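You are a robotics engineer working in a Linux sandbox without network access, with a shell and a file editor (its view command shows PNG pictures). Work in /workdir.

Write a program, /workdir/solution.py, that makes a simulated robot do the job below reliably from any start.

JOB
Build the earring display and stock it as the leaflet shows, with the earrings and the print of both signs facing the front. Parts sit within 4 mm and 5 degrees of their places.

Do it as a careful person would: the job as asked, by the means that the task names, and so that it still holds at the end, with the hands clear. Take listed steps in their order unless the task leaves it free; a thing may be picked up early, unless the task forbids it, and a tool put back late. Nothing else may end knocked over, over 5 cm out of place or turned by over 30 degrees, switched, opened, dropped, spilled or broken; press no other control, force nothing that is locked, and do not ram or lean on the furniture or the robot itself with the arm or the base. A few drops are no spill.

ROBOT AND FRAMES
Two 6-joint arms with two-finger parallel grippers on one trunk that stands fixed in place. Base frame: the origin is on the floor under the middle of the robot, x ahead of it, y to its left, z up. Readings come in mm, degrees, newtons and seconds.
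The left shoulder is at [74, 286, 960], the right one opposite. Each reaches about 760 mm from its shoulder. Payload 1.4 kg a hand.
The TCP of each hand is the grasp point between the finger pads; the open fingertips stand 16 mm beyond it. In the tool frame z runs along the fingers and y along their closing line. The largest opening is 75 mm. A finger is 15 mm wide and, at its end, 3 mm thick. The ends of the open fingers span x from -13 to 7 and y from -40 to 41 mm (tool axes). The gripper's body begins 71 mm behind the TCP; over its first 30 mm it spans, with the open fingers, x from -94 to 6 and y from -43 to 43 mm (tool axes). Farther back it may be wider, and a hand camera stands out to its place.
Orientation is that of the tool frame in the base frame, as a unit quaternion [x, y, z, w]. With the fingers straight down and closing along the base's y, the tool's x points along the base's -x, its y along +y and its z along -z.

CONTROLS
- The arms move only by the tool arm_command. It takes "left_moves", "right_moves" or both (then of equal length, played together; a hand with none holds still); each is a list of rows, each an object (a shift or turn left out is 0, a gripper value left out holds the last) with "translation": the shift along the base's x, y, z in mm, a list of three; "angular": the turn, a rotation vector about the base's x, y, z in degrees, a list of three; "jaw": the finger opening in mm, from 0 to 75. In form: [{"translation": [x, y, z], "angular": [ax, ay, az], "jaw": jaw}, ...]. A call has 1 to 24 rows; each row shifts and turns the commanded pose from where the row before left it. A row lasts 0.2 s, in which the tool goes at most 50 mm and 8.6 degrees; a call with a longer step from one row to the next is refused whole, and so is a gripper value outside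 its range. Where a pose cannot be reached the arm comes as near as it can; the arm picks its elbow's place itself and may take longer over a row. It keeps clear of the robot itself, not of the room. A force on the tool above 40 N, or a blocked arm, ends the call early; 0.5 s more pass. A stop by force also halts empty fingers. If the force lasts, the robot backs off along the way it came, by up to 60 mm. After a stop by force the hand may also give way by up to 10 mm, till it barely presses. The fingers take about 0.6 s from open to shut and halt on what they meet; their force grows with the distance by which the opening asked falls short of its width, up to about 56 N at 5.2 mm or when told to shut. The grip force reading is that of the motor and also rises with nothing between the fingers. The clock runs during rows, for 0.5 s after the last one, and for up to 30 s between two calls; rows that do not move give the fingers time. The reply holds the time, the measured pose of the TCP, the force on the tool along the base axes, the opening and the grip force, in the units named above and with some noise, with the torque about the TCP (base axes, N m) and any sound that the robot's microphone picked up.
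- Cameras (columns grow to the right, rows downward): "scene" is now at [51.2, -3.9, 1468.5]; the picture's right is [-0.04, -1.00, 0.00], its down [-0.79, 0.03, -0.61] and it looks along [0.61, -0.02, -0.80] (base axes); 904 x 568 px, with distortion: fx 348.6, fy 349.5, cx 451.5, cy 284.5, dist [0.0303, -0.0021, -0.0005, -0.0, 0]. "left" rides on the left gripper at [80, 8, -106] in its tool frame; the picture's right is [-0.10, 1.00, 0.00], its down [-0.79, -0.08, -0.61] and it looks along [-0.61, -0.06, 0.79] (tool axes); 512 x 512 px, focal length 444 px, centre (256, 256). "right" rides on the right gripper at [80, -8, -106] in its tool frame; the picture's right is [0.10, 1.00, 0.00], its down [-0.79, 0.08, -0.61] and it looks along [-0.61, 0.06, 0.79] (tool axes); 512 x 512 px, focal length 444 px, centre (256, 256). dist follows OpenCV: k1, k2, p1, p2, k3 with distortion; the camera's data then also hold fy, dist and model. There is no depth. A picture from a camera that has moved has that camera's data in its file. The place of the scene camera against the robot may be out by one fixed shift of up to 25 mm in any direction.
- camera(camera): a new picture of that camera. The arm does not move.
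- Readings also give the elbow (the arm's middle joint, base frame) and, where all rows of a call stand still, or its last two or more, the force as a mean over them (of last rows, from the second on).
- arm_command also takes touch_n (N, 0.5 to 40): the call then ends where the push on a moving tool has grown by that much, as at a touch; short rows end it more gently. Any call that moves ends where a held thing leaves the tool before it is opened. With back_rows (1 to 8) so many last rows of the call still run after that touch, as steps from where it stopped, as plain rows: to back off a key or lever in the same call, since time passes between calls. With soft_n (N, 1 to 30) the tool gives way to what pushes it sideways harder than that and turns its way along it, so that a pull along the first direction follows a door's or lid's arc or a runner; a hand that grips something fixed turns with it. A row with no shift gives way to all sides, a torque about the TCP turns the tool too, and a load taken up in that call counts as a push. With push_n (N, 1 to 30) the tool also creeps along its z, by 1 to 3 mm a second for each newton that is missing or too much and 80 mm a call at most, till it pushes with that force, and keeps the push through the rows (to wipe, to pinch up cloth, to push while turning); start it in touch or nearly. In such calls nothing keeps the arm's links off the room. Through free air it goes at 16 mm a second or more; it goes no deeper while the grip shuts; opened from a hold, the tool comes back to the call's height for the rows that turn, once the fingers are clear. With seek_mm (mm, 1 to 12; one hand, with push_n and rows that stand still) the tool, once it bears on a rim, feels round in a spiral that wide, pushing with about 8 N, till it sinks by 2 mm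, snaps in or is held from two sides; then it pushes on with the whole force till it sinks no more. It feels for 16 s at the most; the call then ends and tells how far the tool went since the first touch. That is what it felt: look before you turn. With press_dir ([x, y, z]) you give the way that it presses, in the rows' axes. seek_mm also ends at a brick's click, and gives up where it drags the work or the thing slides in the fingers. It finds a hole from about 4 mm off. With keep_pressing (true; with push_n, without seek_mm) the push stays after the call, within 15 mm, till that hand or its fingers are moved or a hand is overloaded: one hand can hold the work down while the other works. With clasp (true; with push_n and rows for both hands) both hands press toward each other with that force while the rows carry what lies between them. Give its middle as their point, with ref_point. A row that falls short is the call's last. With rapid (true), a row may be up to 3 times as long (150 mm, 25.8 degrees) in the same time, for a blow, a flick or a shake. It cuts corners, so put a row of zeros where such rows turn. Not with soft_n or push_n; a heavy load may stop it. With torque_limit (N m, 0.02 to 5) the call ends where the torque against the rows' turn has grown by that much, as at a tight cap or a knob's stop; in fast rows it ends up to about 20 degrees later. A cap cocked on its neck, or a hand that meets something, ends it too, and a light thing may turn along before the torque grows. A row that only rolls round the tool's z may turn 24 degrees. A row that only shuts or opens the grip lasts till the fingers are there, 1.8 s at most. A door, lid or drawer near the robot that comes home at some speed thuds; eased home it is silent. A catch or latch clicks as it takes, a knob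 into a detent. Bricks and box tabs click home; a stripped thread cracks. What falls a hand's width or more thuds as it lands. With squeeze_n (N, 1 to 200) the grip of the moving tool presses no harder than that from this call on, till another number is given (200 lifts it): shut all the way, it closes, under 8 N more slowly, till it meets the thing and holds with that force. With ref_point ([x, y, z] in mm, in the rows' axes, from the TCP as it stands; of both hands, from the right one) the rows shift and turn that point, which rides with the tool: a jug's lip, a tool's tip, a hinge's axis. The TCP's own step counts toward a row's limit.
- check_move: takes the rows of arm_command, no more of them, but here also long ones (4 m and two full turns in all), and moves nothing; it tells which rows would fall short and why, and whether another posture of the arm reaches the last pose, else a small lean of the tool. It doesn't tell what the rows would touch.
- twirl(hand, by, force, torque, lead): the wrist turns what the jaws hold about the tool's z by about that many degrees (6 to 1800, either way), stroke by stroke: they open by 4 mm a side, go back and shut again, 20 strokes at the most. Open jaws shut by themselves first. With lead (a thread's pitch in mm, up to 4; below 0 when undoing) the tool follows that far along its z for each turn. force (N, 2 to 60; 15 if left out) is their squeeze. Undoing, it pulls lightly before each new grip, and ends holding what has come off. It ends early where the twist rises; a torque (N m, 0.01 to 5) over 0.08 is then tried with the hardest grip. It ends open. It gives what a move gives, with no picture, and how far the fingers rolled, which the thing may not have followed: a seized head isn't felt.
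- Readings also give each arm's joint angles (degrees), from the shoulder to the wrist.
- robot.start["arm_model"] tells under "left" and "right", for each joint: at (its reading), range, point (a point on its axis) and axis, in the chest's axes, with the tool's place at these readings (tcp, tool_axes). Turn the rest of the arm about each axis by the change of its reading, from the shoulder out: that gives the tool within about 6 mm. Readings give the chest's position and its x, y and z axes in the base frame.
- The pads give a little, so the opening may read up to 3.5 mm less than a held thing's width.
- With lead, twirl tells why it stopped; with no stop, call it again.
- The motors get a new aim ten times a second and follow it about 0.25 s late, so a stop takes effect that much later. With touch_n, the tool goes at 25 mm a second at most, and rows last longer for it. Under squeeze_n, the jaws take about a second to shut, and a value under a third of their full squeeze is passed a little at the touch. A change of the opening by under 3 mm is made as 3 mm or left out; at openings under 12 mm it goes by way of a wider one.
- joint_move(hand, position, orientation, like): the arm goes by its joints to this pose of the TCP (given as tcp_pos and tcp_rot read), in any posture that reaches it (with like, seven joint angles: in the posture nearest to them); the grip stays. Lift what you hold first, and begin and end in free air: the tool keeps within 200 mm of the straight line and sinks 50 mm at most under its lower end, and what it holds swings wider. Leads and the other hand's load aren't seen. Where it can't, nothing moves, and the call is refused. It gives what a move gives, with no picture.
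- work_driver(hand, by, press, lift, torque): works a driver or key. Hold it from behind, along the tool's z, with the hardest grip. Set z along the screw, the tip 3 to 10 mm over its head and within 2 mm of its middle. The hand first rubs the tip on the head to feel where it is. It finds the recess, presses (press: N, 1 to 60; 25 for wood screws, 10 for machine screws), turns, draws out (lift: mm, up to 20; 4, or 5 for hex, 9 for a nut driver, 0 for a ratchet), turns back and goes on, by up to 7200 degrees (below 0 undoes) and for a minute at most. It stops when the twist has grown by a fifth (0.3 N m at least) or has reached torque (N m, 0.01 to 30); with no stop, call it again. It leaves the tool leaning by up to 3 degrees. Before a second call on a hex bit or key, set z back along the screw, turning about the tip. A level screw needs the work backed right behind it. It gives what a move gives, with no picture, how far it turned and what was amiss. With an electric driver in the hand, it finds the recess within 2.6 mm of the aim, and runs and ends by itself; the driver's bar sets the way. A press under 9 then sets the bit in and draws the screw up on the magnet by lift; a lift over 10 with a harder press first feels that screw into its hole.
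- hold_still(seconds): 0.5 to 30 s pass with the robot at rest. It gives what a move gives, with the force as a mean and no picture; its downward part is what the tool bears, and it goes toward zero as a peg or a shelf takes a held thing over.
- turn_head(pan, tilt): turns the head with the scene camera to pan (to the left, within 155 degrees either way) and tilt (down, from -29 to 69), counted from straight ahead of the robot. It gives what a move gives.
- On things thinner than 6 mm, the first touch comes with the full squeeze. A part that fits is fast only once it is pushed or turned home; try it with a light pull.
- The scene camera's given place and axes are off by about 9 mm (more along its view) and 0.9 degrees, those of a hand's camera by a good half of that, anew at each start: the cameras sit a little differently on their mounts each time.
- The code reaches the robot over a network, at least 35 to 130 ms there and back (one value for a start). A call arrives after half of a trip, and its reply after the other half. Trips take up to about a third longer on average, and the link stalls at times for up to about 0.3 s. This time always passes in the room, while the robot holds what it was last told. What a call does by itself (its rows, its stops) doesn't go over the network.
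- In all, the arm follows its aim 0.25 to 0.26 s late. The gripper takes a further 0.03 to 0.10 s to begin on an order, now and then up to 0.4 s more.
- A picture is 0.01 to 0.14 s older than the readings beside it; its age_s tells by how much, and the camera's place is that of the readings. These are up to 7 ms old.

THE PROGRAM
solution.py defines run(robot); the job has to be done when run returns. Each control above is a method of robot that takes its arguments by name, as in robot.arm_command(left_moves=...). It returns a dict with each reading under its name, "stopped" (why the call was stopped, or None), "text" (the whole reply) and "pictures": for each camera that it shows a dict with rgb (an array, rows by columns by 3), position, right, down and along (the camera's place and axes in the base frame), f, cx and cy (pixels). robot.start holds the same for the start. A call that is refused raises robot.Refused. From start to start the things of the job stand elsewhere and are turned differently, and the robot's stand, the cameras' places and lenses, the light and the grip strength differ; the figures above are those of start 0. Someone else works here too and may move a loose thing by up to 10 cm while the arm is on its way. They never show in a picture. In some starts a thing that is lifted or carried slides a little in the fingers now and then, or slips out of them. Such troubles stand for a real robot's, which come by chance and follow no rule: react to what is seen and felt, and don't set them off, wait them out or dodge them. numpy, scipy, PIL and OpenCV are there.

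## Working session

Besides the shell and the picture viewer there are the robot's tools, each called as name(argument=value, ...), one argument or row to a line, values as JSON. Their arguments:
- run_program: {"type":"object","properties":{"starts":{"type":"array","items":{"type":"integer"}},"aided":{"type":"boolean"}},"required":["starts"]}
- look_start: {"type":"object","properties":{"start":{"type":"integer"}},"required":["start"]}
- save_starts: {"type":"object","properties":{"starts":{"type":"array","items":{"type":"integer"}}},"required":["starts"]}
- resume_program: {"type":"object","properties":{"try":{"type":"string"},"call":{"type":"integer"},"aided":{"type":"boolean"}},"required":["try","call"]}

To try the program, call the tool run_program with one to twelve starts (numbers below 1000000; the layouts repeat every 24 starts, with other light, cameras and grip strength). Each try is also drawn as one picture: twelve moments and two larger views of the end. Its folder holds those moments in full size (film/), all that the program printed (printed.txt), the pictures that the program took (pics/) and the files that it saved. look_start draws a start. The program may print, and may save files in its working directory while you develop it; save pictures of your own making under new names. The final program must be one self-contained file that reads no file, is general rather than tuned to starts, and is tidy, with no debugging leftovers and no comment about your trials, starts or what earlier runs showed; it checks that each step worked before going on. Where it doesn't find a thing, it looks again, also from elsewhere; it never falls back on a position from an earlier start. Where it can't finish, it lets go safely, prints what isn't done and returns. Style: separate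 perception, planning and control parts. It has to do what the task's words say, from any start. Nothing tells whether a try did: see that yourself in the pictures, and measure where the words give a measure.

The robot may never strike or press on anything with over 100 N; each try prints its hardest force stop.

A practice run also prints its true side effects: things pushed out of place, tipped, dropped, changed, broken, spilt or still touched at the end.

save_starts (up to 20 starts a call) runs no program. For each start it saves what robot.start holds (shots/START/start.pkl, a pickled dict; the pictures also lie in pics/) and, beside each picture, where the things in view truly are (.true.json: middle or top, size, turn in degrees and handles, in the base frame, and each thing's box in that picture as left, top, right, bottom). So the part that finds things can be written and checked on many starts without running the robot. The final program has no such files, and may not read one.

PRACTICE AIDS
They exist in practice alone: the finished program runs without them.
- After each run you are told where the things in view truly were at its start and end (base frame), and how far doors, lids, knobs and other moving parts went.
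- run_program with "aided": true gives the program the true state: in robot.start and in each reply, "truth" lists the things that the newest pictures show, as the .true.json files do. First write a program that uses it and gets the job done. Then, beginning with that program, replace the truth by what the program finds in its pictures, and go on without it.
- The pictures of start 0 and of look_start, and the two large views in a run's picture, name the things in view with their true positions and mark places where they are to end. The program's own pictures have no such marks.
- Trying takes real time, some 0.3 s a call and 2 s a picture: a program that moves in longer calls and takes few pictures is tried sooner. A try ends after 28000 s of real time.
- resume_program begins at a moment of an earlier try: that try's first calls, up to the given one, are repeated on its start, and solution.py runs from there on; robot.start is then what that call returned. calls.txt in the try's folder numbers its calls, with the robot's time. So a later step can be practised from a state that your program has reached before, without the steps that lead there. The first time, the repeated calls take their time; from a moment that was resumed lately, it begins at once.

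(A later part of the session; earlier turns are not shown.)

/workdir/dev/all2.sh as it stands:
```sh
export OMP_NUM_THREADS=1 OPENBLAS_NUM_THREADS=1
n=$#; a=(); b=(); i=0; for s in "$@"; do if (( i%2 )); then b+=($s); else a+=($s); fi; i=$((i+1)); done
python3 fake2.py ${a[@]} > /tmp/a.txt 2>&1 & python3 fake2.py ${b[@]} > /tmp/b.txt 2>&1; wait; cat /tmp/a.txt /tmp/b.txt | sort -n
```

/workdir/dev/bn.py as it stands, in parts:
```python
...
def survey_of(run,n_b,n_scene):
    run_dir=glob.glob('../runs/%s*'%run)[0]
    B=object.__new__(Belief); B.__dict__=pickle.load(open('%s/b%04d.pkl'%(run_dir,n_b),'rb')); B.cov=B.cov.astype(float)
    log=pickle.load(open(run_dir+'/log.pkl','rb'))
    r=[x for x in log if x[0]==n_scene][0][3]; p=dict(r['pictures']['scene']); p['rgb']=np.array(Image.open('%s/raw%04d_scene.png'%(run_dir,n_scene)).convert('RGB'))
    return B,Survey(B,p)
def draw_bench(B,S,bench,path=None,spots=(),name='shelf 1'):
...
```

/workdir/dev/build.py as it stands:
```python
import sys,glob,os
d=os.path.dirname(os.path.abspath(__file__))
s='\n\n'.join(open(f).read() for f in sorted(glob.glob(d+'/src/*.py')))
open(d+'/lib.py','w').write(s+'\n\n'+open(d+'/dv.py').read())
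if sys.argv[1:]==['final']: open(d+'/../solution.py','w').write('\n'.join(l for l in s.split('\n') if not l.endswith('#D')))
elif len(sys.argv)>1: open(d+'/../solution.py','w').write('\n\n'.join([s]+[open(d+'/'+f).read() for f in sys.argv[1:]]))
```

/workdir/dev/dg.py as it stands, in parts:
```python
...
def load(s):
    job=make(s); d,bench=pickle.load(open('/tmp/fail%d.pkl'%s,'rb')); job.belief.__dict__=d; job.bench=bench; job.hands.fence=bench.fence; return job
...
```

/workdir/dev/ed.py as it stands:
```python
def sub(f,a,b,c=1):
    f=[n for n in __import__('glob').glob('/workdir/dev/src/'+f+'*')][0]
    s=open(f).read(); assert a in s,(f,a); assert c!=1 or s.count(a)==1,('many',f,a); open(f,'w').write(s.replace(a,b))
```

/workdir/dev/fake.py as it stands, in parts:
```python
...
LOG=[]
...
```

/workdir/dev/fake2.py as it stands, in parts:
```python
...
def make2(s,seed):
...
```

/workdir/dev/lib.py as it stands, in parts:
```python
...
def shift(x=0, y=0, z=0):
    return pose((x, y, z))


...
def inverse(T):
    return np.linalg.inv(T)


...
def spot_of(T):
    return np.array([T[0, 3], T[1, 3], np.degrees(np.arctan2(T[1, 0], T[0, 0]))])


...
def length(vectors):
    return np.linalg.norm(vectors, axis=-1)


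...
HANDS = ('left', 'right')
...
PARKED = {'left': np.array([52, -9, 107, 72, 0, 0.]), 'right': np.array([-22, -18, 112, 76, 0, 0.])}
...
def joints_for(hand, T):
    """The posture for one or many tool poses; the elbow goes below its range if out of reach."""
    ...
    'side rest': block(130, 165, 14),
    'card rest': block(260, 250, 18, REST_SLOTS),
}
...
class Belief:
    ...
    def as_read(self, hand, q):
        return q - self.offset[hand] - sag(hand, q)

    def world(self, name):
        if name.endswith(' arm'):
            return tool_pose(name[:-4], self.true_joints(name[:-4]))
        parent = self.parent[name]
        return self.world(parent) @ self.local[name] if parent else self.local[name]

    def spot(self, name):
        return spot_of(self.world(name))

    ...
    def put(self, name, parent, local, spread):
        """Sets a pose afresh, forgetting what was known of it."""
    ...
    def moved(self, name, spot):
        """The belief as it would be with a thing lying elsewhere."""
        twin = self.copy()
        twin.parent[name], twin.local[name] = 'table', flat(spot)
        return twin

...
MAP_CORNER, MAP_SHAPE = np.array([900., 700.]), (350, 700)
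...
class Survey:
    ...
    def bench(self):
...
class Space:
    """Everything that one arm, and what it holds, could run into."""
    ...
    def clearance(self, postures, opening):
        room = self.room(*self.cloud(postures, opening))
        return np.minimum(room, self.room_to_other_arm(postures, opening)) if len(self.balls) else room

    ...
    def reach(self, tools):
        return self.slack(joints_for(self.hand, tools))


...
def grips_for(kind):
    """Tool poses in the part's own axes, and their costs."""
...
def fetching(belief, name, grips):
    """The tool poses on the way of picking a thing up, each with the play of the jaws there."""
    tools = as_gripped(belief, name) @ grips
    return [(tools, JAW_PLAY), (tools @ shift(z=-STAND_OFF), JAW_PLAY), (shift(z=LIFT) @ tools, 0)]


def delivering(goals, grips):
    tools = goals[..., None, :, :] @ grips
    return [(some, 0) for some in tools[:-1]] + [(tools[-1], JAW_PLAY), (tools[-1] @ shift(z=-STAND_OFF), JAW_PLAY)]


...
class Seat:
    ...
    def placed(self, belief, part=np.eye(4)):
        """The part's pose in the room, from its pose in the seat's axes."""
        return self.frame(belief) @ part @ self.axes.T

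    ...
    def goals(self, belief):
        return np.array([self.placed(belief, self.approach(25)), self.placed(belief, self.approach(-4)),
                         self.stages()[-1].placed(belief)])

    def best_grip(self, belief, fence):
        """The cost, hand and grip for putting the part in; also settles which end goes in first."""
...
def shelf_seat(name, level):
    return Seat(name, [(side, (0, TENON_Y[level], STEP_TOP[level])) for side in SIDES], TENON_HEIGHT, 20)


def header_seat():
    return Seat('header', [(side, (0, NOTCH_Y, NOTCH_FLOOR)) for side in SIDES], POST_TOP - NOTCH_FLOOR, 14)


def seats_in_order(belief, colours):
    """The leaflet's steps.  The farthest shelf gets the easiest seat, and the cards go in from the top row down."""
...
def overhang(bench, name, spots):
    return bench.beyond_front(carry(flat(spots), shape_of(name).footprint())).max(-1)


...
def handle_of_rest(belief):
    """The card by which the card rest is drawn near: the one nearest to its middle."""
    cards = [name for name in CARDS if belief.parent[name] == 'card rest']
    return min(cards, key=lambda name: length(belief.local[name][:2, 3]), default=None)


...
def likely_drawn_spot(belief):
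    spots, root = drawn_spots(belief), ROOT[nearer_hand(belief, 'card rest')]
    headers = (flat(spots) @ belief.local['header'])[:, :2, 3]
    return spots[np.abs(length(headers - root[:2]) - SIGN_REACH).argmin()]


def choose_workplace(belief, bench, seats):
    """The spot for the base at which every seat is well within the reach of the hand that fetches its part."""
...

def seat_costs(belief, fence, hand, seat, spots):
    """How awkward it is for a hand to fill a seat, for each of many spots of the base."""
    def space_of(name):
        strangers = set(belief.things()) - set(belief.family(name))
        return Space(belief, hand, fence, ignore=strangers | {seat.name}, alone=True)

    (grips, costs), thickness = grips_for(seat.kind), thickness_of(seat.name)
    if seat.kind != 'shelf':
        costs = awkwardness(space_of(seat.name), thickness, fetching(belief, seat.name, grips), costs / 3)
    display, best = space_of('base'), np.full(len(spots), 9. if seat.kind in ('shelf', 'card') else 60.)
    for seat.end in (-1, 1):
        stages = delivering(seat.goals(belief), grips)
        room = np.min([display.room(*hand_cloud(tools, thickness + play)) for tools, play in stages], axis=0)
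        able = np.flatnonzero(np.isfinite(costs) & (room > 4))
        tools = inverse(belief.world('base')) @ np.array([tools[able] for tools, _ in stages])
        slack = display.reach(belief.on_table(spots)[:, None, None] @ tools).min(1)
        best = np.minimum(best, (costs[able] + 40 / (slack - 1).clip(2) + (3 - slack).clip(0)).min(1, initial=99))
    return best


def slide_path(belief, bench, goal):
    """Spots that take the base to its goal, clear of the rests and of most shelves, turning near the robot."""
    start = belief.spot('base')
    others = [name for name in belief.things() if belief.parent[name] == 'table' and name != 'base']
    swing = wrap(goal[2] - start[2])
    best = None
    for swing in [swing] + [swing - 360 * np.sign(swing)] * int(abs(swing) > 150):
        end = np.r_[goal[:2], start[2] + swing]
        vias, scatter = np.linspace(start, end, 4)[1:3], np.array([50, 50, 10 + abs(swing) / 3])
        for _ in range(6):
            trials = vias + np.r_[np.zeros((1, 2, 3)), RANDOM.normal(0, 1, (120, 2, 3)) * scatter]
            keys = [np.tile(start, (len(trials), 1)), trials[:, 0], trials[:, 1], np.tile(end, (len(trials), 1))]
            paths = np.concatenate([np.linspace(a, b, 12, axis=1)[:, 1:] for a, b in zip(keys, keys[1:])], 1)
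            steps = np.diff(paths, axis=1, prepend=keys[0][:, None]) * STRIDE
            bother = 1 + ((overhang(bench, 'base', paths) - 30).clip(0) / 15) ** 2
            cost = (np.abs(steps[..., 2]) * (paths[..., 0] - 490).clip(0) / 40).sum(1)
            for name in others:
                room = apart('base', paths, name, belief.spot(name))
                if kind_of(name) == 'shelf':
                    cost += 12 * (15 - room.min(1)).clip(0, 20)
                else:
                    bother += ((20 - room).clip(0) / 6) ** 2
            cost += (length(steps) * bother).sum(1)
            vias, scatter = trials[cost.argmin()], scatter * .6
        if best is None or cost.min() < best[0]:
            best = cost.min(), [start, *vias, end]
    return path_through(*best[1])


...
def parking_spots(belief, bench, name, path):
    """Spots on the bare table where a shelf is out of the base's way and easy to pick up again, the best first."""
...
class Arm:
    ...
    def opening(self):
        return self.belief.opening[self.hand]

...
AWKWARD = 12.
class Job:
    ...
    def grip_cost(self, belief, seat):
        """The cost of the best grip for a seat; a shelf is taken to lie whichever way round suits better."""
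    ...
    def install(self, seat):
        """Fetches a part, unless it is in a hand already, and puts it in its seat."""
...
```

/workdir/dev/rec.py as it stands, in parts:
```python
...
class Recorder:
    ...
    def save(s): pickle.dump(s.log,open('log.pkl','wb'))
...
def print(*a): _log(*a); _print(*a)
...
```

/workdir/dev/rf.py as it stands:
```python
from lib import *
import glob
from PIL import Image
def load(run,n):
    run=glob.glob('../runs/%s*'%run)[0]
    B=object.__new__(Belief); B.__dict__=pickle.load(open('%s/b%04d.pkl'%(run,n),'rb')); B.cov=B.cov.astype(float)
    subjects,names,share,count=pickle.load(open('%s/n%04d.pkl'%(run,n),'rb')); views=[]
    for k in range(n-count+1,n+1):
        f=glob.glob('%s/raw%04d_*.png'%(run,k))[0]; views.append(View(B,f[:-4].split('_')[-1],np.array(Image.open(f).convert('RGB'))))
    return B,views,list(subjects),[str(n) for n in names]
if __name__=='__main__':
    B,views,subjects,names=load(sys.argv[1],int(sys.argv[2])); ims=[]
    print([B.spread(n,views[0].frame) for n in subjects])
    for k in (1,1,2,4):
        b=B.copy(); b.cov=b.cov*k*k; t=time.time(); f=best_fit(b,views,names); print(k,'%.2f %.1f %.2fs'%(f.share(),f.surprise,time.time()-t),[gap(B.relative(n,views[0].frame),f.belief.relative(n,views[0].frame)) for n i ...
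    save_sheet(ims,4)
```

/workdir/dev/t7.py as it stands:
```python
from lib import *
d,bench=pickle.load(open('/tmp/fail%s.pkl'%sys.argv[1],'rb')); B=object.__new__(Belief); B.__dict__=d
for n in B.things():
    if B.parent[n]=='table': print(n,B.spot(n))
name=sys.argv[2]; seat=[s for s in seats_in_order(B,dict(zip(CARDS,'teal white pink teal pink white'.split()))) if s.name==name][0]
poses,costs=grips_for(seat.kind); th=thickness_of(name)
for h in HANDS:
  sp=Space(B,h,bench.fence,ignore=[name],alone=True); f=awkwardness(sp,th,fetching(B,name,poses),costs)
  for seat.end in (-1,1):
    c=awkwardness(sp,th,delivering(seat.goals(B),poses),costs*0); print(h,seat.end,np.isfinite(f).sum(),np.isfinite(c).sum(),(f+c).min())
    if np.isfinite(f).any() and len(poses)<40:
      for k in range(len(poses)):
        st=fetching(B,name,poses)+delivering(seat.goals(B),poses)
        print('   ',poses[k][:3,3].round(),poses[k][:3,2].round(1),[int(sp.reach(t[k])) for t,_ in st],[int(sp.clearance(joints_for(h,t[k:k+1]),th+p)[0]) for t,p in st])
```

```bash
cd /workdir/dev; sleep 100; cat /tmp/dry1.txt | grep "^19\|^21\|^23"; cat > t9.py <<'E'
import sys; sys.argv=sys.argv[:1]
from fake2 import *
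import glob
job,col,g=make2(17,0); B=job.belief; d=glob.glob('../runs/038_start41')[0]
n=sorted(int(os.path.basename(f)[1:5]) for f in glob.glob(d+'/b0*.pkl'))[-1]
B.__dict__=pickle.load(open('%s/b%04d.pkl'%(d,n),'rb')); B.cov=B.cov.astype(float)
for h in HANDS: B.opening[h]=75; B.read[h]=B.as_read(h,PARKED[h])
job.seats=[]; job.workplace=B.spot('base'); t=time.time()
try: job.install(shelf_seat('shelf 1',2))
except Setback as e: print(e)
print(LOG,time.time()-t,B.spot('shelf 1'))
E
python3 t9.py
```

```text
19 [385 -40 -96] PARK RIMl22 si:l3 si:l2 sh:l4 sh:l5 sh:l5 ca:r3 ca:r4 ca:r3 ca:r3 ca:r3 Dca:r1 ca:r2 pr:r3 he:r6 PUSHr9 Sca:l2 Sca:r2 Sca:r2 Sca:r2 Sca:r2 Sca:r2 t63
21 [385 -55 -93] PARK RIMl22 si:l3 si:l2 sh:l4 sh:l5 sh:l6 ca:r3 ca:r4 ca:r3 ca:r3 ca:r3 Dca:r1 ca:r3 pr:r3 he:r7 PUSHr20 Sca:r2 Sca:r2 Sca:r2 Sca:r2 Sca:r2 Sca:r2 t60
23 [385  50 270] PARK RIMl52 si:l3 si:l3 sh:l4 sh:l4 sh:r5 ca:r4 ca:r5 ca:r3 ca:r7 ca:r3 Dca:r1 ca:r3 pr:r3 he:r6 PUSHr16 Sca:l2 Sca:l2 Sca:l2 Sca:l2 Sca:l2 Sca:l2 t66
no grip on the shelf 1 is in reach
[] 35.976678133010864 [450.9  263.85  79.44]
```

```bash
cd /workdir/dev; cat > t10.py <<'E'
import sys; A=sys.argv[1:]; sys.argv=sys.argv[:1]
from fake2 import *
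import lib,inspect
src=open('lib.py').read(); a=src.index('def seat_costs'); b=src.index('def slide_path'); code=src[a:b]
def variant(cap): exec(code.replace("9. if seat.kind in ('shelf', 'card') else 60.","{'shelf':%f,'card':9.}.get(seat.kind,60.)"%cap),lib.__dict__)
for s in map(int,A):
    for seed in (0,1,2):
        row=[]
        for cap in (9,30):
            variant(cap); job,col,g=make2(s,seed); B=job.belief; seats=seats_in_order(B,col); w=choose_workplace(B,job.bench,seats)
            plan=B.moved('base',w); res=[]
            for seat in seats:
                if seat.name==handle_of_rest(B): plan=plan.moved('card rest',likely_drawn_spot(B))
                sp=w+np.array([[0,0,0],[12,0,0],[8,-8,-3],[8,8,3]])
                if seat.name==seats[4].name: res+=['top L',seat_costs(plan,job.bench.fence,'left',seat,sp).round().astype(int)]
                if seat.kind=='header': res+=['he',seat_costs(plan,job.bench.fence,'right',seat,sp).round().astype(int)]
                plan.put(seat.name, seat.parent, inverse(plan.world(seat.parent)) @ seat.placed(plan), np.zeros(6))
            row.append('%s o%d %s'%(w.astype(int),overhang(job.bench,'base',w),' '.join(map(str,res))))
        print(s,seed,' | '.join(row),flush=True)
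E
export OMP_NUM_THREADS=1 OPENBLAS_NUM_THREADS=1; timeout 560 python3 t10.py 17 0 4 7 13 20 > /tmp/a.txt & timeout 560 python3 t10.py 1 3 6 9 11 21 > /tmp/b.txt; wait; cat /tmp/a.txt /tmp/b.txt
```

```text
17 0 [445 -25 -93] o60 top L [8 9 9 7] he [24 25 26 38] | [445 -25 -93] o60 top L [8 9 9 7] he [24 25 26 38]
17 1 [445 -25 -90] o60 top L [7 8 9 7] he [17 36 12 39] | [445 -25 -90] o60 top L [7 8 9 7] he [17 36 12 39]
17 2 [445 -25 -93] o57 top L [8 9 9 7] he [15 21 23 29] | [445 -25 -93] o57 top L [8 9 9 7] he [15 21 23 29]
0 0 [415 -25 -99] o61 top L [7 8 9 7] he [ 8 10  7 14] | [415 -25 -99] o61 top L [7 8 9 7] he [ 8 10  7 14]
0 1 [430 -70 -90] o35 top L [7 8 9 7] he [ 9 13 12 25] | [430 -70 -90] o35 top L [7 8 9 7] he [ 9 13 12 25]
0 2 [430 -70 -90] o30 top L [7 8 9 7] he [ 9 13 12 25] | [430 -70 -90] o30 top L [7 8 9 7] he [ 9 13 12 25]
4 0 [385 -55 -93] o64 top L [5 5 6 4] he [10 22 10 24] | [385 -55 -93] o64 top L [5 5 6 4] he [10 22 10 24]
4 1 [385 -55 -90] o62 top L [4 5 5 4] he [10 19 10 15] | [385 -55 -90] o62 top L [4 5 5 4] he [10 19 10 15]
4 2 [385 -70 -90] o59 top L [5 5 6 4] he [10 14 10 11] | [385 -70 -90] o59 top L [5 5 6 4] he [10 14 10 11]
7 0 [385 -40 -90] o45 top L [4 4 5 4] he [7 8 7 9] | [385 -40 -90] o45 top L [4 4 5 4] he [7 8 7 9]
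7 1 [400 -40 -93] o38 top L [5 6 7 5] he [ 7  9  7 12] | [400 -40 -93] o38 top L [5 6 7 5] he [ 7  9  7 12]
7 2 [385 -40 -93] o51 top L [4 5 6 4] he [ 6  8  6 11] | [385 -40 -93] o51 top L [4 5 6 4] he [ 6  8  6 11]
13 0 [370 -25 -96] o3 top L [4 4 5 4] he [5 5 4 5] | [370 -25 -96] o3 top L [4 4 5 4] he [5 5 4 5]
13 1 [385 -10 -99] o-3 top L [4 5 6 4] he [5 6 5 6] | [385 -10 -99] o-3 top L [4 5 6 4] he [5 6 5 6]
13 2 [370 -25 -96] o3 top L [4 4 5 4] he [5 5 5 6] | [370 -25 -96] o3 top L [4 4 5 4] he [5 5 5 6]
20 0 [370 -70 -90] o-2 top L [4 4 5 4] he [ 7  8  6 10] | [370 -70 -90] o-2 top L [4 4 5 4] he [ 7  8  6 10]
20 1 [370 -70 -90] o1 top L [4 4 5 4] he [ 7  8  6 10] | [370 -70 -90] o1 top L [4 4 5 4] he [ 7  8  6 10]
20 2 [370 -70 -90] o-1 top L [4 4 5 4] he [ 7  8  7 10] | [370 -70 -90] o-1 top L [4 4 5 4] he [ 7  8  7 10]
1 0 [430 -55 -90] o52 top L [7 8 9 7] he [12 16 18 26] | [430 -55 -90] o52 top L [7 8 9 7] he [12 16 18 26]
1 1 [430 -55 -90] o55 top L [7 8 9 7] he [12 16 18 26] | [430 -55 -90] o55 top L [7 8 9 7] he [12 16 18 26]
1 2 [430 -55 -90] o52 top L [7 8 9 7] he [13 17 18 26] | [430 -55 -90] o52 top L [7 8 9 7] he [13 17 18 26]
3 0 [415 -55 -90] o61 top L [6 7 7 6] he [10  9 10  9] | [415 -55 -90] o61 top L [6 7 7 6] he [10  9 10  9]
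3 1 [415 -40 -90] o64 top L [6 6 7 5] he [8 8 9 9] | [415 -40 -90] o64 top L [6 6 7 5] he [8 8 9 9]
3 2 [415 -55 -90] o61 top L [6 7 7 6] he [7 8 8 9] | [415 -55 -90] o61 top L [6 7 7 6] he [7 8 8 9]
6 0 [385 -40 -90] o37 top L [4 4 5 4] he [6 7 6 9] | [385 -40 -90] o37 top L [4 4 5 4] he [6 7 6 9]
6 1 [400 -25 -93] o30 top L [5 5 6 4] he [ 7 10  7 16] | [400 -25 -93] o30 top L [5 5 6 4] he [ 7 10  7 16]
6 2 [385 -40 -93] o43 top L [4 5 6 4] he [ 6  8  6 11] | [385 -40 -93] o43 top L [4 5 6 4] he [ 6  8  6 11]
9 0 [430  35 -96] o63 top L [6 7 8 6] he [5 6 5 6] | [430  35 -96] o63 top L [6 7 8 6] he [5 6 5 6]
9 1 [430  35 -93] o60 top L [5 6 7 5] he [5 6 5 8] | [430  35 -93] o60 top L [5 6 7 5] he [5 6 5 8]
9 2 [430  20 -90] o52 top L [5 6 6 5] he [ 6  8  6 14] | [430  20 -90] o52 top L [5 6 6 5] he [ 6  8  6 14]
11 0 [385 -25 -96] o62 top L [4 5 6 4] he [ 6  8  5 10] | [385 -25 -96] o62 top L [4 5 6 4] he [ 6  8  5 10]
11 1 [385 -25 -93] o59 top L [4 5 5 4] he [ 7 11  6 23] | [385 -25 -93] o59 top L [4 5 5 4] he [ 7 11  6 23]
11 2 [385 -25 -96] o62 top L [4 5 6 4] he [ 6  8  6 11] | [385 -25 -96] o62 top L [4 5 6 4] he [ 6  8  6 11]
21 0 [385 -55 -93] o50 top L [5 5 6 4] he [ 6  8  6 10] | [385 -55 -93] o50 top L [5 5 6 4] he [ 6  8  6 10]
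21 1 [385 -40 -93] o53 top L [4 5 6 4] he [ 6  8  6 11] | [385 -40 -93] o53 top L [4 5 6 4] he [ 6  8  6 11]
21 2 [385 -55 -93] o51 top L [5 5 6 4] he [ 7  8  6 10] | [385 -55 -93] o51 top L [5 5 6 4] he [ 7  8  6 10]
```

```bash
cd /workdir/dev; python3 - <<'E'
from ed import sub
sub('f_w',"np.full(len(spots), 9. if seat.kind in ('shelf', 'card') else 60.)","np.full(len(spots), {'card': 9., 'shelf': 30.}.get(seat.kind, 60.))")
E
python3 build.py; (bash all2.sh 17:1 17:2 17:3 17:4 17:11 17:12 1:1 1:2 1:11 1:12 0:1 0:11 0:12 4:1 4:2 4:11 3:1 3:11 3:12 2:1 2:11 8:1 8:11 9:1 9:11 9:12 5:11 5:12 22:11 22:12 7:11 7:12 > /tmp/dry2.txt 2>&1 &) ; sleep 575
```

```text
(no output)
```

```bash
sleep 560; cat /tmp/a.txt /tmp/b.txt | sed 's/ Sca:.*t\([0-9]*\)$/ t\1/' | sort -n
```

```text
0:1 [430 -70 -90] PARK RIMr29 si:l6 si:l4 sh:l4 sh:l5 sh:l7 ca:r4 ca:r4 ca:r3 ca:r4 ca:r3 Dca:r1 ca:r2 pr:r3 he:r10 PUSHr13 t66
0:11 moved shelf 2 [ -5. -64.] [400 -25 -90] PARK RIMr34 si:l6 si:l4 sh:l4 sh:l4 sh:l5 ca:r4 ca:r4 ca:r3 ca:r4 ca:r2 Dca:r1 ca:r3 pr:r3 he:r7 PUSHr13 t75
0:12 moved base [-47.  39.] [415 -25 -99] PARK RIMl29 si:l6 si:l4 sh:l4 sh:l5 sh:l7 ca:r4 ca:r4 ca:r3 ca:r4 ca:r3 Dca:r1 ca:r3 pr:r3 he:r8 PUSHr11 t77
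1:1 [430 -55 -90] PARK RIMr33 si:l4 si:l3 sh:l4 sh:l5 sh:r5 ca:r4 ca:r5 ca:r3 ca:r4 ca:r3 Dca:r2 ca:r2 pr:r3 he:r8 PUSHr22 t65
1:11 moved shelf 2 [50. 27.] [430 -55 -90] PARK RIMr33 si:l4 si:l3 sh:l4 sh:l5 sh:r6 ca:r5 ca:r5 ca:r3 ca:r4 ca:r4 Dca:r2 ca:r2 pr:r2 FAIL no grip on the header is in reach t53
1:12 moved base [-47.  39.] [430 -55 -90] PARK RIMr27 si:l4 si:l3 sh:l4 sh:l5 sh:r5 ca:r4 ca:r5 ca:r3 ca:r4 ca:r4 Dca:r2 ca:r2 pr:r3 he:r9 PUSHr20 t65
1:2 [430 -55 -90] PARK RIMr32 si:l4 si:l3 sh:l4 sh:l5 sh:r5 ca:r4 ca:r5 ca:r3 ca:r4 ca:r3 Dca:r2 ca:r3 pr:r3 he:r10 PUSHr20 t59
2:1 [445  35 -93] PARK RIMl44 RIMr22 RIMl16 si:l3 si:l3 sh:l7 sh:l5 sh:l6 ca:r7 ca:r6 ca:r5 Dca:r1 STAGE ca:r3 ca:l3 ca:r3 ca:r4 pr:r3 he:r8 PUSHr13 t64
2:11 moved shelf 2 [50. 27.] [430  35 267] PARK RIMl34 RIMl41 si:l3 si:l3 sh:l7 sh:l4 sh:l6 ca:r7 ca:r6 ca:r4 Dca:r1 ca:r7 ca:r3 ca:r3 pr:r3 he:r8 PUSHr11 t59
3:1 [415 -40 270] PARK PARK RIMl35 RIMl35 RIMl14 si:l3 si:l3 sh:l5 sh:l5 sh:l6 ca:r4 ca:r4 ca:r3 ca:r4 ca:r3 Dca:r1 ca:r2 pr:r3 he:r7 PUSHr13 t64
3:11 moved shelf 2 [-7. 90.] [415 -40 -90] PARK PARK RIMl45 RIMr40 si:l3 si:l3 sh:l5 sh:l5 sh:l6 ca:r4 ca:r4 ca:r3 ca:r4 ca:r3 Dca:r1 ca:r2 pr:r3 he:r7 PUSHr13 t59
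3:12 moved base [-36. -38.] [415 -40 -90] PARK FAIL no place to put the shelf 2 aside t7
4:1 [385 -55 -90] PARK RIMr25 si:l4 si:l3 sh:l4 sh:l5 sh:l5 ca:r4 ca:r4 ca:r4 ca:r4 ca:r3 Dca:r2 ca:r3 pr:r3 he:r7 PUSHr22 t68
4:11 moved shelf 2 [-7. 90.] [385 -55 -90] PARK RIMr25 si:l4 si:l3 sh:l4 sh:l5 sh:r5 ca:r4 ca:r4 ca:r4 ca:r4 ca:r3 Dca:r1 ca:r3 pr:r3 he:r7 PUSHr20 t73
4:2 [385 -70 -90] PARK RIMr25 si:l4 si:l3 sh:l4 sh:l5 sh:l5 ca:r4 ca:r4 ca:r5 ca:r4 ca:r3 Dca:r2 ca:r3 pr:r3 he:r6 PUSHr22 t75
5:11 moved shelf 2 [ 27. -54.] [400  50 267] PARK PARK PARK RIMl46 si:l3 si:l2 sh:l4 sh:l4 sh:r5 ca:r4 ca:r5 ca:r3 ca:r5 ca:r3 Dca:r1 ca:r3 pr:r3 he:r6 PUSHr15 t64
5:12 moved base [ -1. -56.] [400  50 267] PARK PARK RIMl47 si:l3 si:l2 sh:l4 sh:l4 sh:r6 ca:r5 ca:r5 ca:r3 ca:r5 ca:r3 Dca:r1 ca:r3 pr:r3 he:r6 PUSHr15 t70
7:11 moved shelf 2 [ -5. -64.] [400 -40 -93] PARK PARK RIMr47 si:l3 si:l2 sh:l4 sh:l5 sh:r5 ca:r4 ca:r4 ca:r3 ca:r4 ca:r3 Dca:r1 ca:r3 pr:r3 he:r7 PUSHr18 t75
7:12 moved base [-28.  52.] [400 -40 -93] PARK RIMr40 si:l3 si:l2 sh:l4 sh:l5 sh:l6 ca:r4 ca:r4 ca:r3 ca:r4 ca:r3 Dca:r1 ca:r3 pr:r3 he:r7 PUSHr18 t78
8:1 [415  50 -90] PARK PARK RIMl29 si:l4 si:l6 sh:l5 sh:l4 sh:l5 ca:r5 ca:r6 ca:r4 Dca:r1 STAGE ca:r3 ca:l3 ca:r3 ca:r3 pr:r3 he:r8 PUSHr16 t76
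8:11 moved shelf 2 [50. 27.] [415  50 -90] PARK PARK RIMl29 si:l4 si:l5 FAIL no grip on the shelf 2 is in reach t21
9:1 [430  35 -93] PARK RIMl28 si:l3 si:l2 sh:l4 sh:l5 sh:l5 ca:r5 ca:r6 ca:r4 Dca:r1 STAGE ca:r3 ca:l3 ca:r3 ca:r4 pr:r3 he:r8 PUSHr17 t60
9:11 moved shelf 2 [ -5. -64.] [430  35 -93] PARK PARK RIMl27 si:l3 si:l2 sh:l4 sh:l4 sh:l6 ca:r6 ca:r6 ca:r4 Dca:r1 STAGE ca:r3 ca:l3 ca:r3 ca:r4 pr:r3 he:r10 PUSHr15 t61
9:12 moved base [-16.  48.] [430  35 -93] PARK RIMl28 si:l3 si:l2 sh:l4 sh:l5 sh:l7 ca:r5 ca:r5 ca:r4 Dca:r1 STAGE ca:r3 ca:l4 ca:r3 ca:r4 pr:r3 he:r8 PUSHr15 t58
17:1 [445 -25 -90] PARK RIMl9 RIMl36 si:l8 si:l6 sh:l5 sh:l6 sh:l7 ca:r5 ca:r6 ca:r4 ca:r6 ca:r3 Dca:r1 ca:r3 pr:r3 he:r8 PUSHr16 t65
17:11 moved shelf 2 [49. 83.] [445 -25 -90] PARK RIMl9 RIMl32 RIMl7 si:l7 si:l6 FAIL no grip on the shelf 2 is in reach t16
17:12 moved base [ -1. -56.] [445 -25 -90] FAIL no place to put the shelf 3 aside t8
17:2 [445 -25 -93] PARK RIMl9 RIMl34 si:l7 si:l6 sh:l4 sh:l5 sh:l6 ca:r5 ca:r5 ca:r4 Dca:r1 STAGE ca:r3 ca:l4 ca:r2 ca:r3 pr:r3 he:r8 PUSHr17 t69
17:3 [460 -40 -93] PARK RIMl9 RIMl30 RIMl8 FAIL no grip on the side 2 is in reach t7
17:4 [445 -25 -93] PARK RIMl9 RIMl36 si:l7 si:l6 sh:l5 sh:l5 sh:l9 ca:r5 ca:r6 ca:r4 Dca:r1 STAGE ca:r3 ca:r4 ca:r3 ca:r3 pr:r2 he:r11 PUSHr15 t64
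22:11 moved shelf 2 [-63.  -8.] [370 -70 -90] PARK PARK PARK RIMr21 si:l4 si:l2 sh:l4 sh:l5 sh:l5 ca:r3 ca:r4 ca:r5 ca:r4 ca:r2 Dca:r1 ca:r3 pr:r3 he:r5 PUSHr9 t76
22:12 moved base [-59.  17.] [370 -85 -90] PARK PARK PARK RIMr17 si:l4 si:l3 sh:l4 sh:r5 sh:l7 ca:r3 ca:r4 ca:r4 ca:r5 ca:r3 Dca:r1 ca:r3 pr:r3 he:r5 PUSHr11 t77
```

```bash
cd /workdir/dev; python3 t7.py 17_3 'side 2' | head -48; python3 t7.py 1_11 header | tail -5;  python3 t7.py 8_11 'shelf 2'; python3 t7.py 17_11 'shelf 2'
```

```text
card rest [ 572.41 -315.6   -87.26]
side rest [813.23 225.7  -85.79]
base [459.6  -42.26 -93.43]
shelf 1 [465.06 250.08  80.75]
shelf 2 [581.51 269.82  84.8 ]
shelf 3 [530. 415. 180.]
left -1 0 24 inf
left 1 0 19 inf
right -1 0 29 inf
right 1 0 30 inf
base [437.48 -64.24 -86.87]
left -1 0 8 inf
left 1 0 2 inf
right -1 89 0 inf
right 1 89 3 inf
card rest [ 569.74 -218.63  -89.97]
side rest [ 748.23  311.81 -108.06]
base [422.48  40.76 -86.87]
shelf 1 [505. 310. -90.]
shelf 2 [621.19 400.78  96.28]
shelf 3 [425. 340. -90.]
left -1 0 29 inf
left 1 0 33 inf
right -1 0 32 inf
right 1 0 34 inf
card rest [ 547.04 -297.91  -88.27]
side rest [792.5  244.19 -85.38]
base [451.42 -25.28 -88.51]
shelf 1 [444.27 266.11  81.14]
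shelf 2 [609.73 369.58  85.19]
shelf 3 [525. 295. -90.]
left -1 0 34 inf
left 1 0 32 inf
right -1 0 23 inf
right 1 0 27 inf
```

```bash
cd /workdir/dev; cat > t11.py <<'E'
from bn import *
SV=pickle.load(open('surveys.pkl','rb')); ims=[]
for f,s,name,goal in (('3_12',3,'shelf 2',(415,-40,-90)),('17_12',17,'shelf 3',(445,-25,-90))):
    d,bench=pickle.load(open('/tmp/fail%s.pkl'%f,'rb')); B=object.__new__(Belief); B.__dict__=d; _,S=survey_of(*SV[s][-1])
    path=slide_path(B,bench,np.array(goal,float)); sp=parking_spots(B,bench,name,path); print(len(sp),sp[:8])
    im=np.full(MAP_SHAPE+(3,),230,np.uint8); S.from_above=lambda h:np.log(im+15.)
    ims.append(draw_bench(B,S,bench,path,sp)[20:330,60:640])
Image.fromarray(cv2.resize(np.hstack(ims),None,fx=1.4,fy=1.4)).save('/tmp/p.png')
d,bench=pickle.load(open('/tmp/fail1_11.pkl','rb')); B=object.__new__(Belief); B.__dict__=d; print(B.spot('card rest'))
seat=header_seat(); poses,costs=grips_for('header'); sp=Space(B,'right',bench.fence,ignore=['header'],alone=True)
for seat.end in (1,-1):
    st=fetching(B,'header',poses)+delivering(seat.goals(B),poses); R=np.array([sp.reach(t) for t,_ in st]).T
    for k in np.argsort(-R[:,3:].min(1))[:10]: print(seat.end,poses[k][:3,3].round(),poses[k][:3,2].round(2),poses[k][1,1].round(),R[k].round(),[int(sp.clearance(joints_for('right',t[k:k+1]),3+p)[0]) for t,p in st],joints_for('right',st[3][0][k]).round())
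E
python3 t11.py
```

```text
32 [[490. 430.   0.]
 [480. 430.   0.]
 [485. 430.   0.]
 [495. 430.   0.]
 [500. 430.   0.]
 [505. 430.   0.]
 [515. 430.   0.]
 [510. 430.   0.]]
32 [[520. 445.   0.]
 [515. 445.   0.]
 [515. 430.   0.]
 [525. 445.   0.]
 [520. 430.   0.]
 [510. 430.   0.]
 [530. 445.   0.]
 [525. 430.   0.]]
[ 453.57 -325.78  -88.17]
1 [31.  0. 38.] [-0.74 -0.   -0.67] 1.0 [-30. -35. -29.  12.  19.  18.   9.] [-5, -7, 9, 39, 13, 0, 17] [ 6. 45. 54. 75. 52. 95.]
1 [-8.  0. 37.] [-0.83 -0.   -0.56] -1.0 [-17. -25. -21.   8.  16.  13.   9.] [-8, 16, 19, 45, 32, 25, 45] [ 15.  43.  45.  69.  58. -67.]
1 [12.  0. 37.] [-0.83 -0.   -0.56] -1.0 [-21. -29. -25.   8.  15.  13.   8.] [1, 24, 23, 45, 45, 37, 40] [ 12.  44.  44.  73.  59. -71.]
1 [52.  0. 37.] [-0.83 -0.   -0.56] 1.0 [-43. -49. -41.  12.  18.  17.   7.] [-8, -17, -4, 35, 10, 1, 12] [ 2. 47. 56. 75. 61. 89.]
1 [32.  0. 37.] [-0.83 -0.   -0.56] -1.0 [-26. -33. -29.   7.  15.  13.   5.] [7, 23, 31, 45, 45, 29, 29] [ 10.  45.  43.  78.  60. -76.]
1 [51.  0. 38.] [-0.74 -0.   -0.67] 1.0 [-35. -41. -34.   9.  15.  14.   5.] [-4, -19, -5, 44, 17, 0, 18] [ 3. 46. 52. 78. 53. 91.]
1 [30.  0. 39.] [-0.64 -0.   -0.77] 1.0 [-23. -28. -23.   7.  15.  13.   5.] [7, 0, 16, 45, 21, 0, 25] [ 7. 46. 47. 80. 44. 96.]
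1 [72.  0. 37.] [-0.83 -0.   -0.56] 1.0 [-48. -55. -47.   6.  13.  13.   2.] [-13, -24, -14, 43, 15, 0, 14] [-0. 49. 53. 81. 61. 84.]
1 [50.  0. 39.] [-0.64 -0.   -0.77] 1.0 [-28. -33. -28.   5.  12.  11.   2.] [0, -14, 0, 45, 23, 1, 23] [ 5. 46. 46. 82. 45. 93.]
1 [-32.   0.  40.] [-0.53 -0.   -0.85] 1.0 [ 3. -4.  2.  3. 10.  8.  1.] [10, 37, 40, 45, 33, 12, 35] [ 16.  50.  33.  84.  35. 106.]
-1 [52.  0. 37.] [-0.83 -0.   -0.56] 1.0 [-43. -49. -41.   6.  13.  17.   7.] [-8, -17, -4, 45, 24, 1, 12] [ 4. 47. 48. 81. 51. 91.]
-1 [31.  0. 38.] [-0.74 -0.   -0.67] 1.0 [-30. -35. -29.   5.  13.  18.   9.] [-5, -7, 9, 45, 26, 0, 17] [ 8. 47. 43. 82. 43. 97.]
-1 [51.  0. 38.] [-0.74 -0.   -0.67] 1.0 [-35. -41. -34.   1.  10.  14.   5.] [-4, -19, -5, 45, 31, 0, 18] [ 6. 48. 41. 86. 43. 93.]
-1 [72.  0. 37.] [-0.83 -0.   -0.56] 1.0 [-48. -55. -47.   1.   9.  13.   2.] [-13, -24, -14, 45, 30, 0, 14] [ 2. 49. 45. 86. 51. 87.]
-1 [30.  0. 39.] [-0.64 -0.   -0.77] 1.0 [-23. -28. -23.  -3.   7.  13.   5.] [7, 0, 16, 45, 35, 0, 25] [10. 50. 32. 90. 35. 98.]
-1 [71.  0. 38.] [-0.74 -0.   -0.67] 1.0 [-40. -46. -40.  -3.   6.  11.   1.] [-16, -29, -17, 45, 33, 0, 18] [ 3. 49. 38. 90. 43. 90.]
-1 [-8.  0. 37.] [-0.83 -0.   -0.56] -1.0 [-17. -25. -21.  -5.   7.  13.   9.] [-8, 16, 19, 45, 39, 25, 45] [ 18.  55.  19.  86.  48. -68.]
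-1 [12.  0. 37.] [-0.83 -0.   -0.56] -1.0 [-21. -29. -25.  -5.   7.  13.   8.] [1, 24, 23, 45, 45, 37, 40] [ 16.  54.  19.  89.  49. -71.]
-1 [50.  0. 39.] [-0.64 -0.   -0.77] 1.0 [-28. -33. -28.  -5.   5.  11.   2.] [0, -14, 0, 45, 38, 1, 23] [ 8. 51. 31. 92. 35. 95.]
-1 [70.  0. 39.] [-0.64 -0.   -0.77] 1.0 [-32. -38. -33.  -9.   3.   8.  -1.] [-14, -27, -14, 45, 35, 0, 21] [ 5. 52. 28. 96. 35. 92.]
```

View /tmp/p.png

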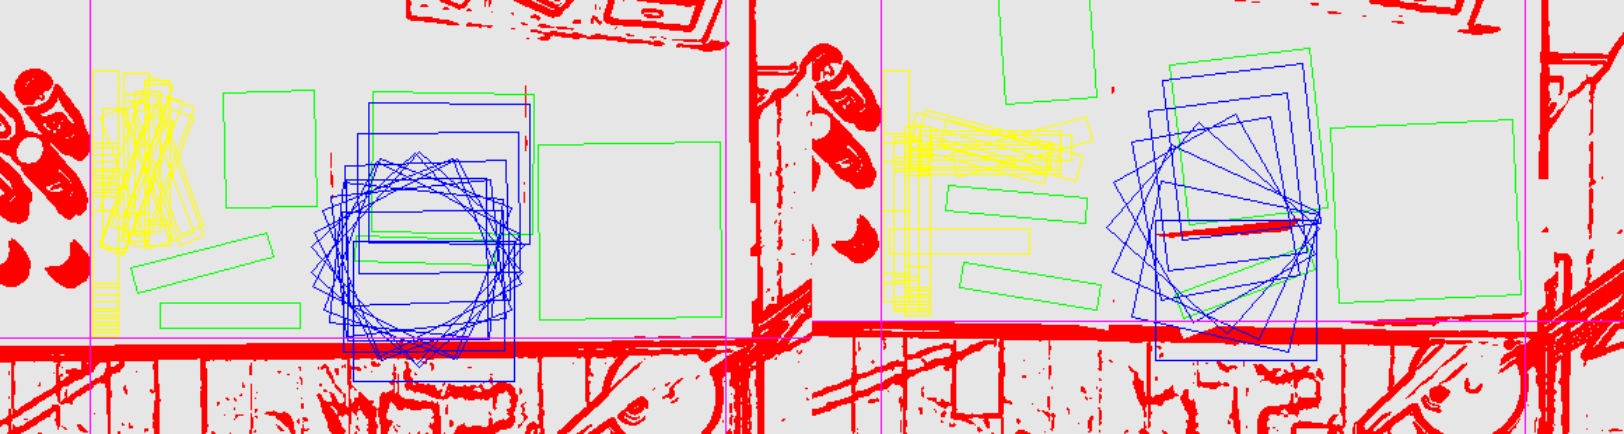

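```bash
cd /workdir/dev; python3 - <<'E'
from ed import sub
sub('f_p',"'shelf': (10, (0, -15, 15, -30, 30, -45, 45), 20)}","'shelf': (10, (0, -15, 15, -30, 30, -45, 45, -70, 70), 20)}")
sub('f_w','''    """The card by which the card rest is drawn near: the one nearest to its middle."""''','''    """The part by which the card rest is drawn near: the card nearest to its middle."""''')
sub('f_w',"key=lambda name: length(belief.local[name][:2, 3]), default=None)","key=lambda name: length(belief.local[name][:2, 3]), default='header')")
sub('f_w','''    cost += [min(seat.best_grip(belief.moved('card rest', spot), bench.fence)[0], 40 + off)
             for spot, off in zip(spots, length(spots - likely_drawn_spot(belief)) / 10)]
    return spots[cost.argmin()]
''','''    grip = np.array([min(seat.best_grip(belief.moved('card rest', spot), bench.fence)[0], 40 + off)
                     for spot, off in zip(spots, length(spots - likely_drawn_spot(belief)) / 10)])
    # The pull may end a little short.
    return spots[(cost + .7 * grip + .3 * np.r_[grip[0], grip[:-1]]).argmin()]
''')
sub('j_j','''        awkward, in_rest = self.grip_cost(belief, seat) > AWKWARD, belief.parent[seat.name] == 'card rest'
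        if in_rest and not self.drawn and (awkward or seat.name == handle_of_rest(belief)):
''','''        cost, in_rest = self.grip_cost(belief, seat), belief.parent[seat.name] == 'card rest'
        handle = seat.name == handle_of_rest(belief)
        if in_rest and (handle and np.isinf(cost) if self.drawn else handle or cost > AWKWARD):
''')
sub('j_j','''            self.drawn, awkward = True, self.grip_cost(belief, seat) > AWKWARD
        if awkward and seat.kind == 'shelf':
            base = belief.spot('base')[None]
            for limit in (AWKWARD, min(self.grip_cost(belief, seat) - 5, 60)):
''','''            self.drawn, cost = True, self.grip_cost(belief, seat)
        if cost > AWKWARD and seat.kind == 'shelf':
            base = belief.spot('base')[None]
            for limit in (AWKWARD, min(cost - 5, 60)):
''')
sub('j_j',"        elif awkward and in_rest and seat in card_seats[:-2]:","        elif cost > AWKWARD and in_rest and seat in card_seats[:-2]:")
E
python3 build.py; timeout 570 bash all2.sh 1:11 17:12 17 1 4 9 1:3 17:5| sed 's/ Sca:.*t\([0-9]*\)$/ t\1/'
```

```text
1 [430 -55 -90] PARK RIMr33 si:l4 si:l3 sh:l4 sh:l5 sh:r5 ca:r4 ca:r5 ca:r3 ca:r4 ca:r3 Dca:r2 ca:r3 pr:r3 he:r8 PUSHr22 t70
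1:11 moved shelf 2 [50. 27.] [430 -55 -90] PARK RIMr32 si:l4 si:l3 sh:l4 sh:l5 sh:r6 ca:r5 ca:r5 ca:r3 ca:r4 ca:r4 Dca:r2 ca:r2 pr:r2 FAIL no grip on the header is in reach t57
1:3 [445 -70 -90] PARK RIMr32 si:l4 si:l3 sh:l5 sh:l6 sh:r6 ca:r5 ca:r5 ca:r3 Dca:r2 ca:r6 ca:r2 ca:r3 pr:r3 he:r11 PUSHr22 t65
4 [385 -55 -93] PARK RIMr25 si:l4 si:l3 sh:l4 sh:l5 sh:l6 ca:r4 ca:r4 ca:r5 ca:r4 ca:r3 Dca:r2 ca:r3 pr:r3 he:r9 PUSHr20 t73
9 [430  35 -96] PARK RIMl27 si:l3 si:l2 sh:l4 sh:l5 sh:l6 ca:r5 ca:r5 ca:r4 Dca:r1 STAGE ca:r3 ca:l3 ca:r3 ca:r4 pr:r3 he:r7 PUSHr17 t65
17 [445 -25 -93] PARK RIMl9 RIMl37 si:l8 si:l6 sh:l5 sh:l6 sh:l8 ca:r5 ca:r6 ca:r4 ca:r7 ca:r3 Dca:r1 ca:r3 pr:r3 he:r8 PUSHr18 t68
17:12 moved base [ -1. -56.] [445 -25 -90] PARK RIMr9 RIMl41 si:l8 si:l6 PARK sh:l5 sh:l5 sh:l8 ca:r6 ca:r6 ca:r4 ca:r6 ca:r3 Dca:r1 ca:r3 pr:r3 he:r9 PUSHr20 LIMITr-2 LIMITr-2 t69
17:5 [430 -40 -90] PARK RIMl9 RIMl32 RIMl8 si:l7 si:l5 sh:l4 sh:l5 sh:l7 ca:r5 ca:r5 ca:r3 Dca:r1 STAGE ca:r3 ca:r4 ca:r2 ca:r3 pr:r3 he:r9 PUSHr15 t73
```

```bash
cd /workdir/dev; grep -n "JOINT_LOW\b.*=\|JOINT_HIGH\b.*=" src/b_models.py; grep -n "def joint_slack" -A12 src/b_models.py; cat > t12.py <<'E'
from lib import *
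d,bench=pickle.load(open('/tmp/fail%s.pkl'%sys.argv[1],'rb')); B0=object.__new__(Belief); B0.__dict__=d; print(B0.spot('card rest'),B0.spot('base'))
seat=header_seat(); poses,costs=grips_for('header')
for pull in (-30,0,30,60):
  B=B0.moved('card rest',spot_of(B0.world('card rest')@shift(y=-pull))); sp=Space(B,'right',bench.fence,ignore=['header'],alone=True)
  seat.end=1
  st=fetching(B,'header',poses)+delivering(seat.goals(B),poses); R=np.array([sp.reach(t) for t,_ in st]).T
  for k in np.argsort(-R.min(1))[:3]: print(pull,poses[k][:3,3].round(),poses[k][:3,2].round(2),poses[k][1,1].round(),R[k].round(1),[int(sp.clearance(joints_for('right',t[k:k+1]),3+p)[0]) for t,p in st],*[B.as_read('right',joints_for('right',st[j][0][k])).round() for j in (1,3,6)])
E
python3 t12.py 1_11
```

```text
12:JOINT_LOW = np.array([-110, -80, 24, -87, -87, -117.])
13:JOINT_HIGH = np.array([110, 115, 168, 87, 87, 117.])
70:def joint_slack(q):
71-    """Degrees to the nearest limit; the last ones of the elbow add little reach and count less."""
72-    bent = q[..., 2] - JOINT_LOW[2]
73-    return np.minimum(np.minimum(q - JOINT_LOW, JOINT_HIGH - q).min(-1), bent * (bent.clip(0) + 20) / 100)
74-
75-
76-def jacobian(hand, q):
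77-    """Change of the tool pose for one degree of each joint."""
78-    T = tool_pose(hand, np.vstack([q, q + 1e-3 * np.eye(6)]))
79-    D = inverse(T[0]) @ T[1:]
80-    return np.vstack([D[:, :3, 3].T, np.array([D[:, 2, 1], D[:, 0, 2], D[:, 1, 0]]) / RAD]) * 1e3
81-
82-
[ 453.57 -325.78  -88.17] [437.48 -64.24 -86.87]
-30 [-54.   0.  40.] [-0.41 -0.   -0.91] 1.0 [-13.5 -16.1 -14.7 -15.3   0.6 -10.5 -15.2] [9, 37, 38, 45, 41, 16, 40] [-9. 85.  8. 91. 23. 77.] [ 21.  60.   9.  98.  26. 110.] [ 21.  63.   9. 100.  23. 109.]
-30 [-34.   0.  40.] [-0.41 -0.   -0.91] 1.0 [-15.8 -18.6 -17.  -13.4   2.8  -0.6 -13.5] [9, 37, 38, 45, 45, 25, 45] [-12.  87.   5.  93.  23.  75.] [ 18.  59.  11.  98.  27. 107.] [ 18.  62.  11. 100.  23. 107.]
-30 [-16.   0.  40.] [-0.28 -0.   -0.96] 1.0 [-14.9 -17.6 -16.5 -17.8 -11.  -12.8 -19.1] [9, 38, 38, 45, 45, 31, 45] [-11.  85.   6.  92.  16.  77.] [ 19.  60.   6. 104.  19. 107.] [ 19.  63.   5. 106.  15. 106.]
0 [-52.   0.  40.] [-0.53 -0.   -0.85] 1.0 [6.4 2.8 5.5 1.  7.9 6.1 1.1] [10, 37, 40, 45, 42, 16, 37] [-13.  75.  34.  80.  31.  73.] [ 19.  52.  28.  85.  34. 109.] [ 18.  54.  30.  86.  31. 107.]
0 [-32.   0.  40.] [-0.53 -0.   -0.85] 1.0 [ 3.1 -4.3  2.2  2.6  9.7  7.8  1.4] [10, 37, 40, 45, 33, 12, 35] [-15.  82.  20.  88.  30.  70.] [ 16.  50.  33.  84.  35. 106.] [ 16.  52.  34.  86.  31. 105.]
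0 [-12.   0.  40.] [-0.53 -0.   -0.85] 1.0 [ -2.9 -13.3 -10.5   3.   10.9   9.1   0.9] [10, 36, 40, 45, 31, 8, 34] [-17.  86.  11.  94.  30.  68.] [ 14.  48.  36.  84.  35. 104.] [ 13.  51.  36.  86.  31. 102.]
30 [-32.   0.  40.] [-0.53 -0.   -0.85] 1.0 [17.6 13.5 16.6  2.6  9.7  7.8  1.4] [10, 37, 40, 45, 33, 12, 35] [-16.  66.  52.  73.  30.  69.] [ 16.  50.  33.  84.  35. 106.] [ 16.  52.  34.  86.  31. 105.]
30 [-52.   0.  40.] [-0.53 -0.   -0.85] 1.0 [21.1 17.3 20.1  1.   7.9  6.1  1.1] [10, 37, 40, 45, 42, 16, 37] [-14.  63.  57.  69.  31.  72.] [ 19.  52.  28.  85.  34. 109.] [ 18.  54.  30.  86.  31. 107.]
30 [-12.   0.  40.] [-0.53 -0.   -0.85] 1.0 [13.7  9.4 12.8  3.  10.9  9.1  0.9] [10, 37, 40, 45, 31, 8, 34] [-18.  69.  46.  77.  30.  67.] [ 14.  48.  36.  84.  35. 104.] [ 13.  51.  36.  86.  31. 102.]
60 [-32.   0.  40.] [-0.53 -0.   -0.85] 1.0 [28.1 21.6 23.9  2.6  9.7  7.8  1.4] [10, 37, 40, 45, 33, 12, 35] [-17.  58.  68.  65.  30.  68.] [ 16.  50.  33.  84.  35. 106.] [ 16.  52.  34.  86.  31. 105.]
60 [-52.   0.  40.] [-0.53 -0.   -0.85] 1.0 [31.1 24.7 26.8  1.   7.9  6.1  1.1] [10, 37, 40, 45, 42, 16, 37] [-15.  56.  71.  62.  31.  71.] [ 19.  52.  28.  85.  34. 109.] [ 18.  54.  30.  86.  31. 107.]
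60 [-12.   0.  40.] [-0.53 -0.   -0.85] 1.0 [24.9 18.2 20.7  3.  10.9  9.1  0.9] [10, 37, 40, 45, 31, 8, 34] [-19.  60.  63.  69.  30.  65.] [ 14.  48.  36.  84.  35. 104.] [ 13.  51.  36.  86.  31. 102.]
```

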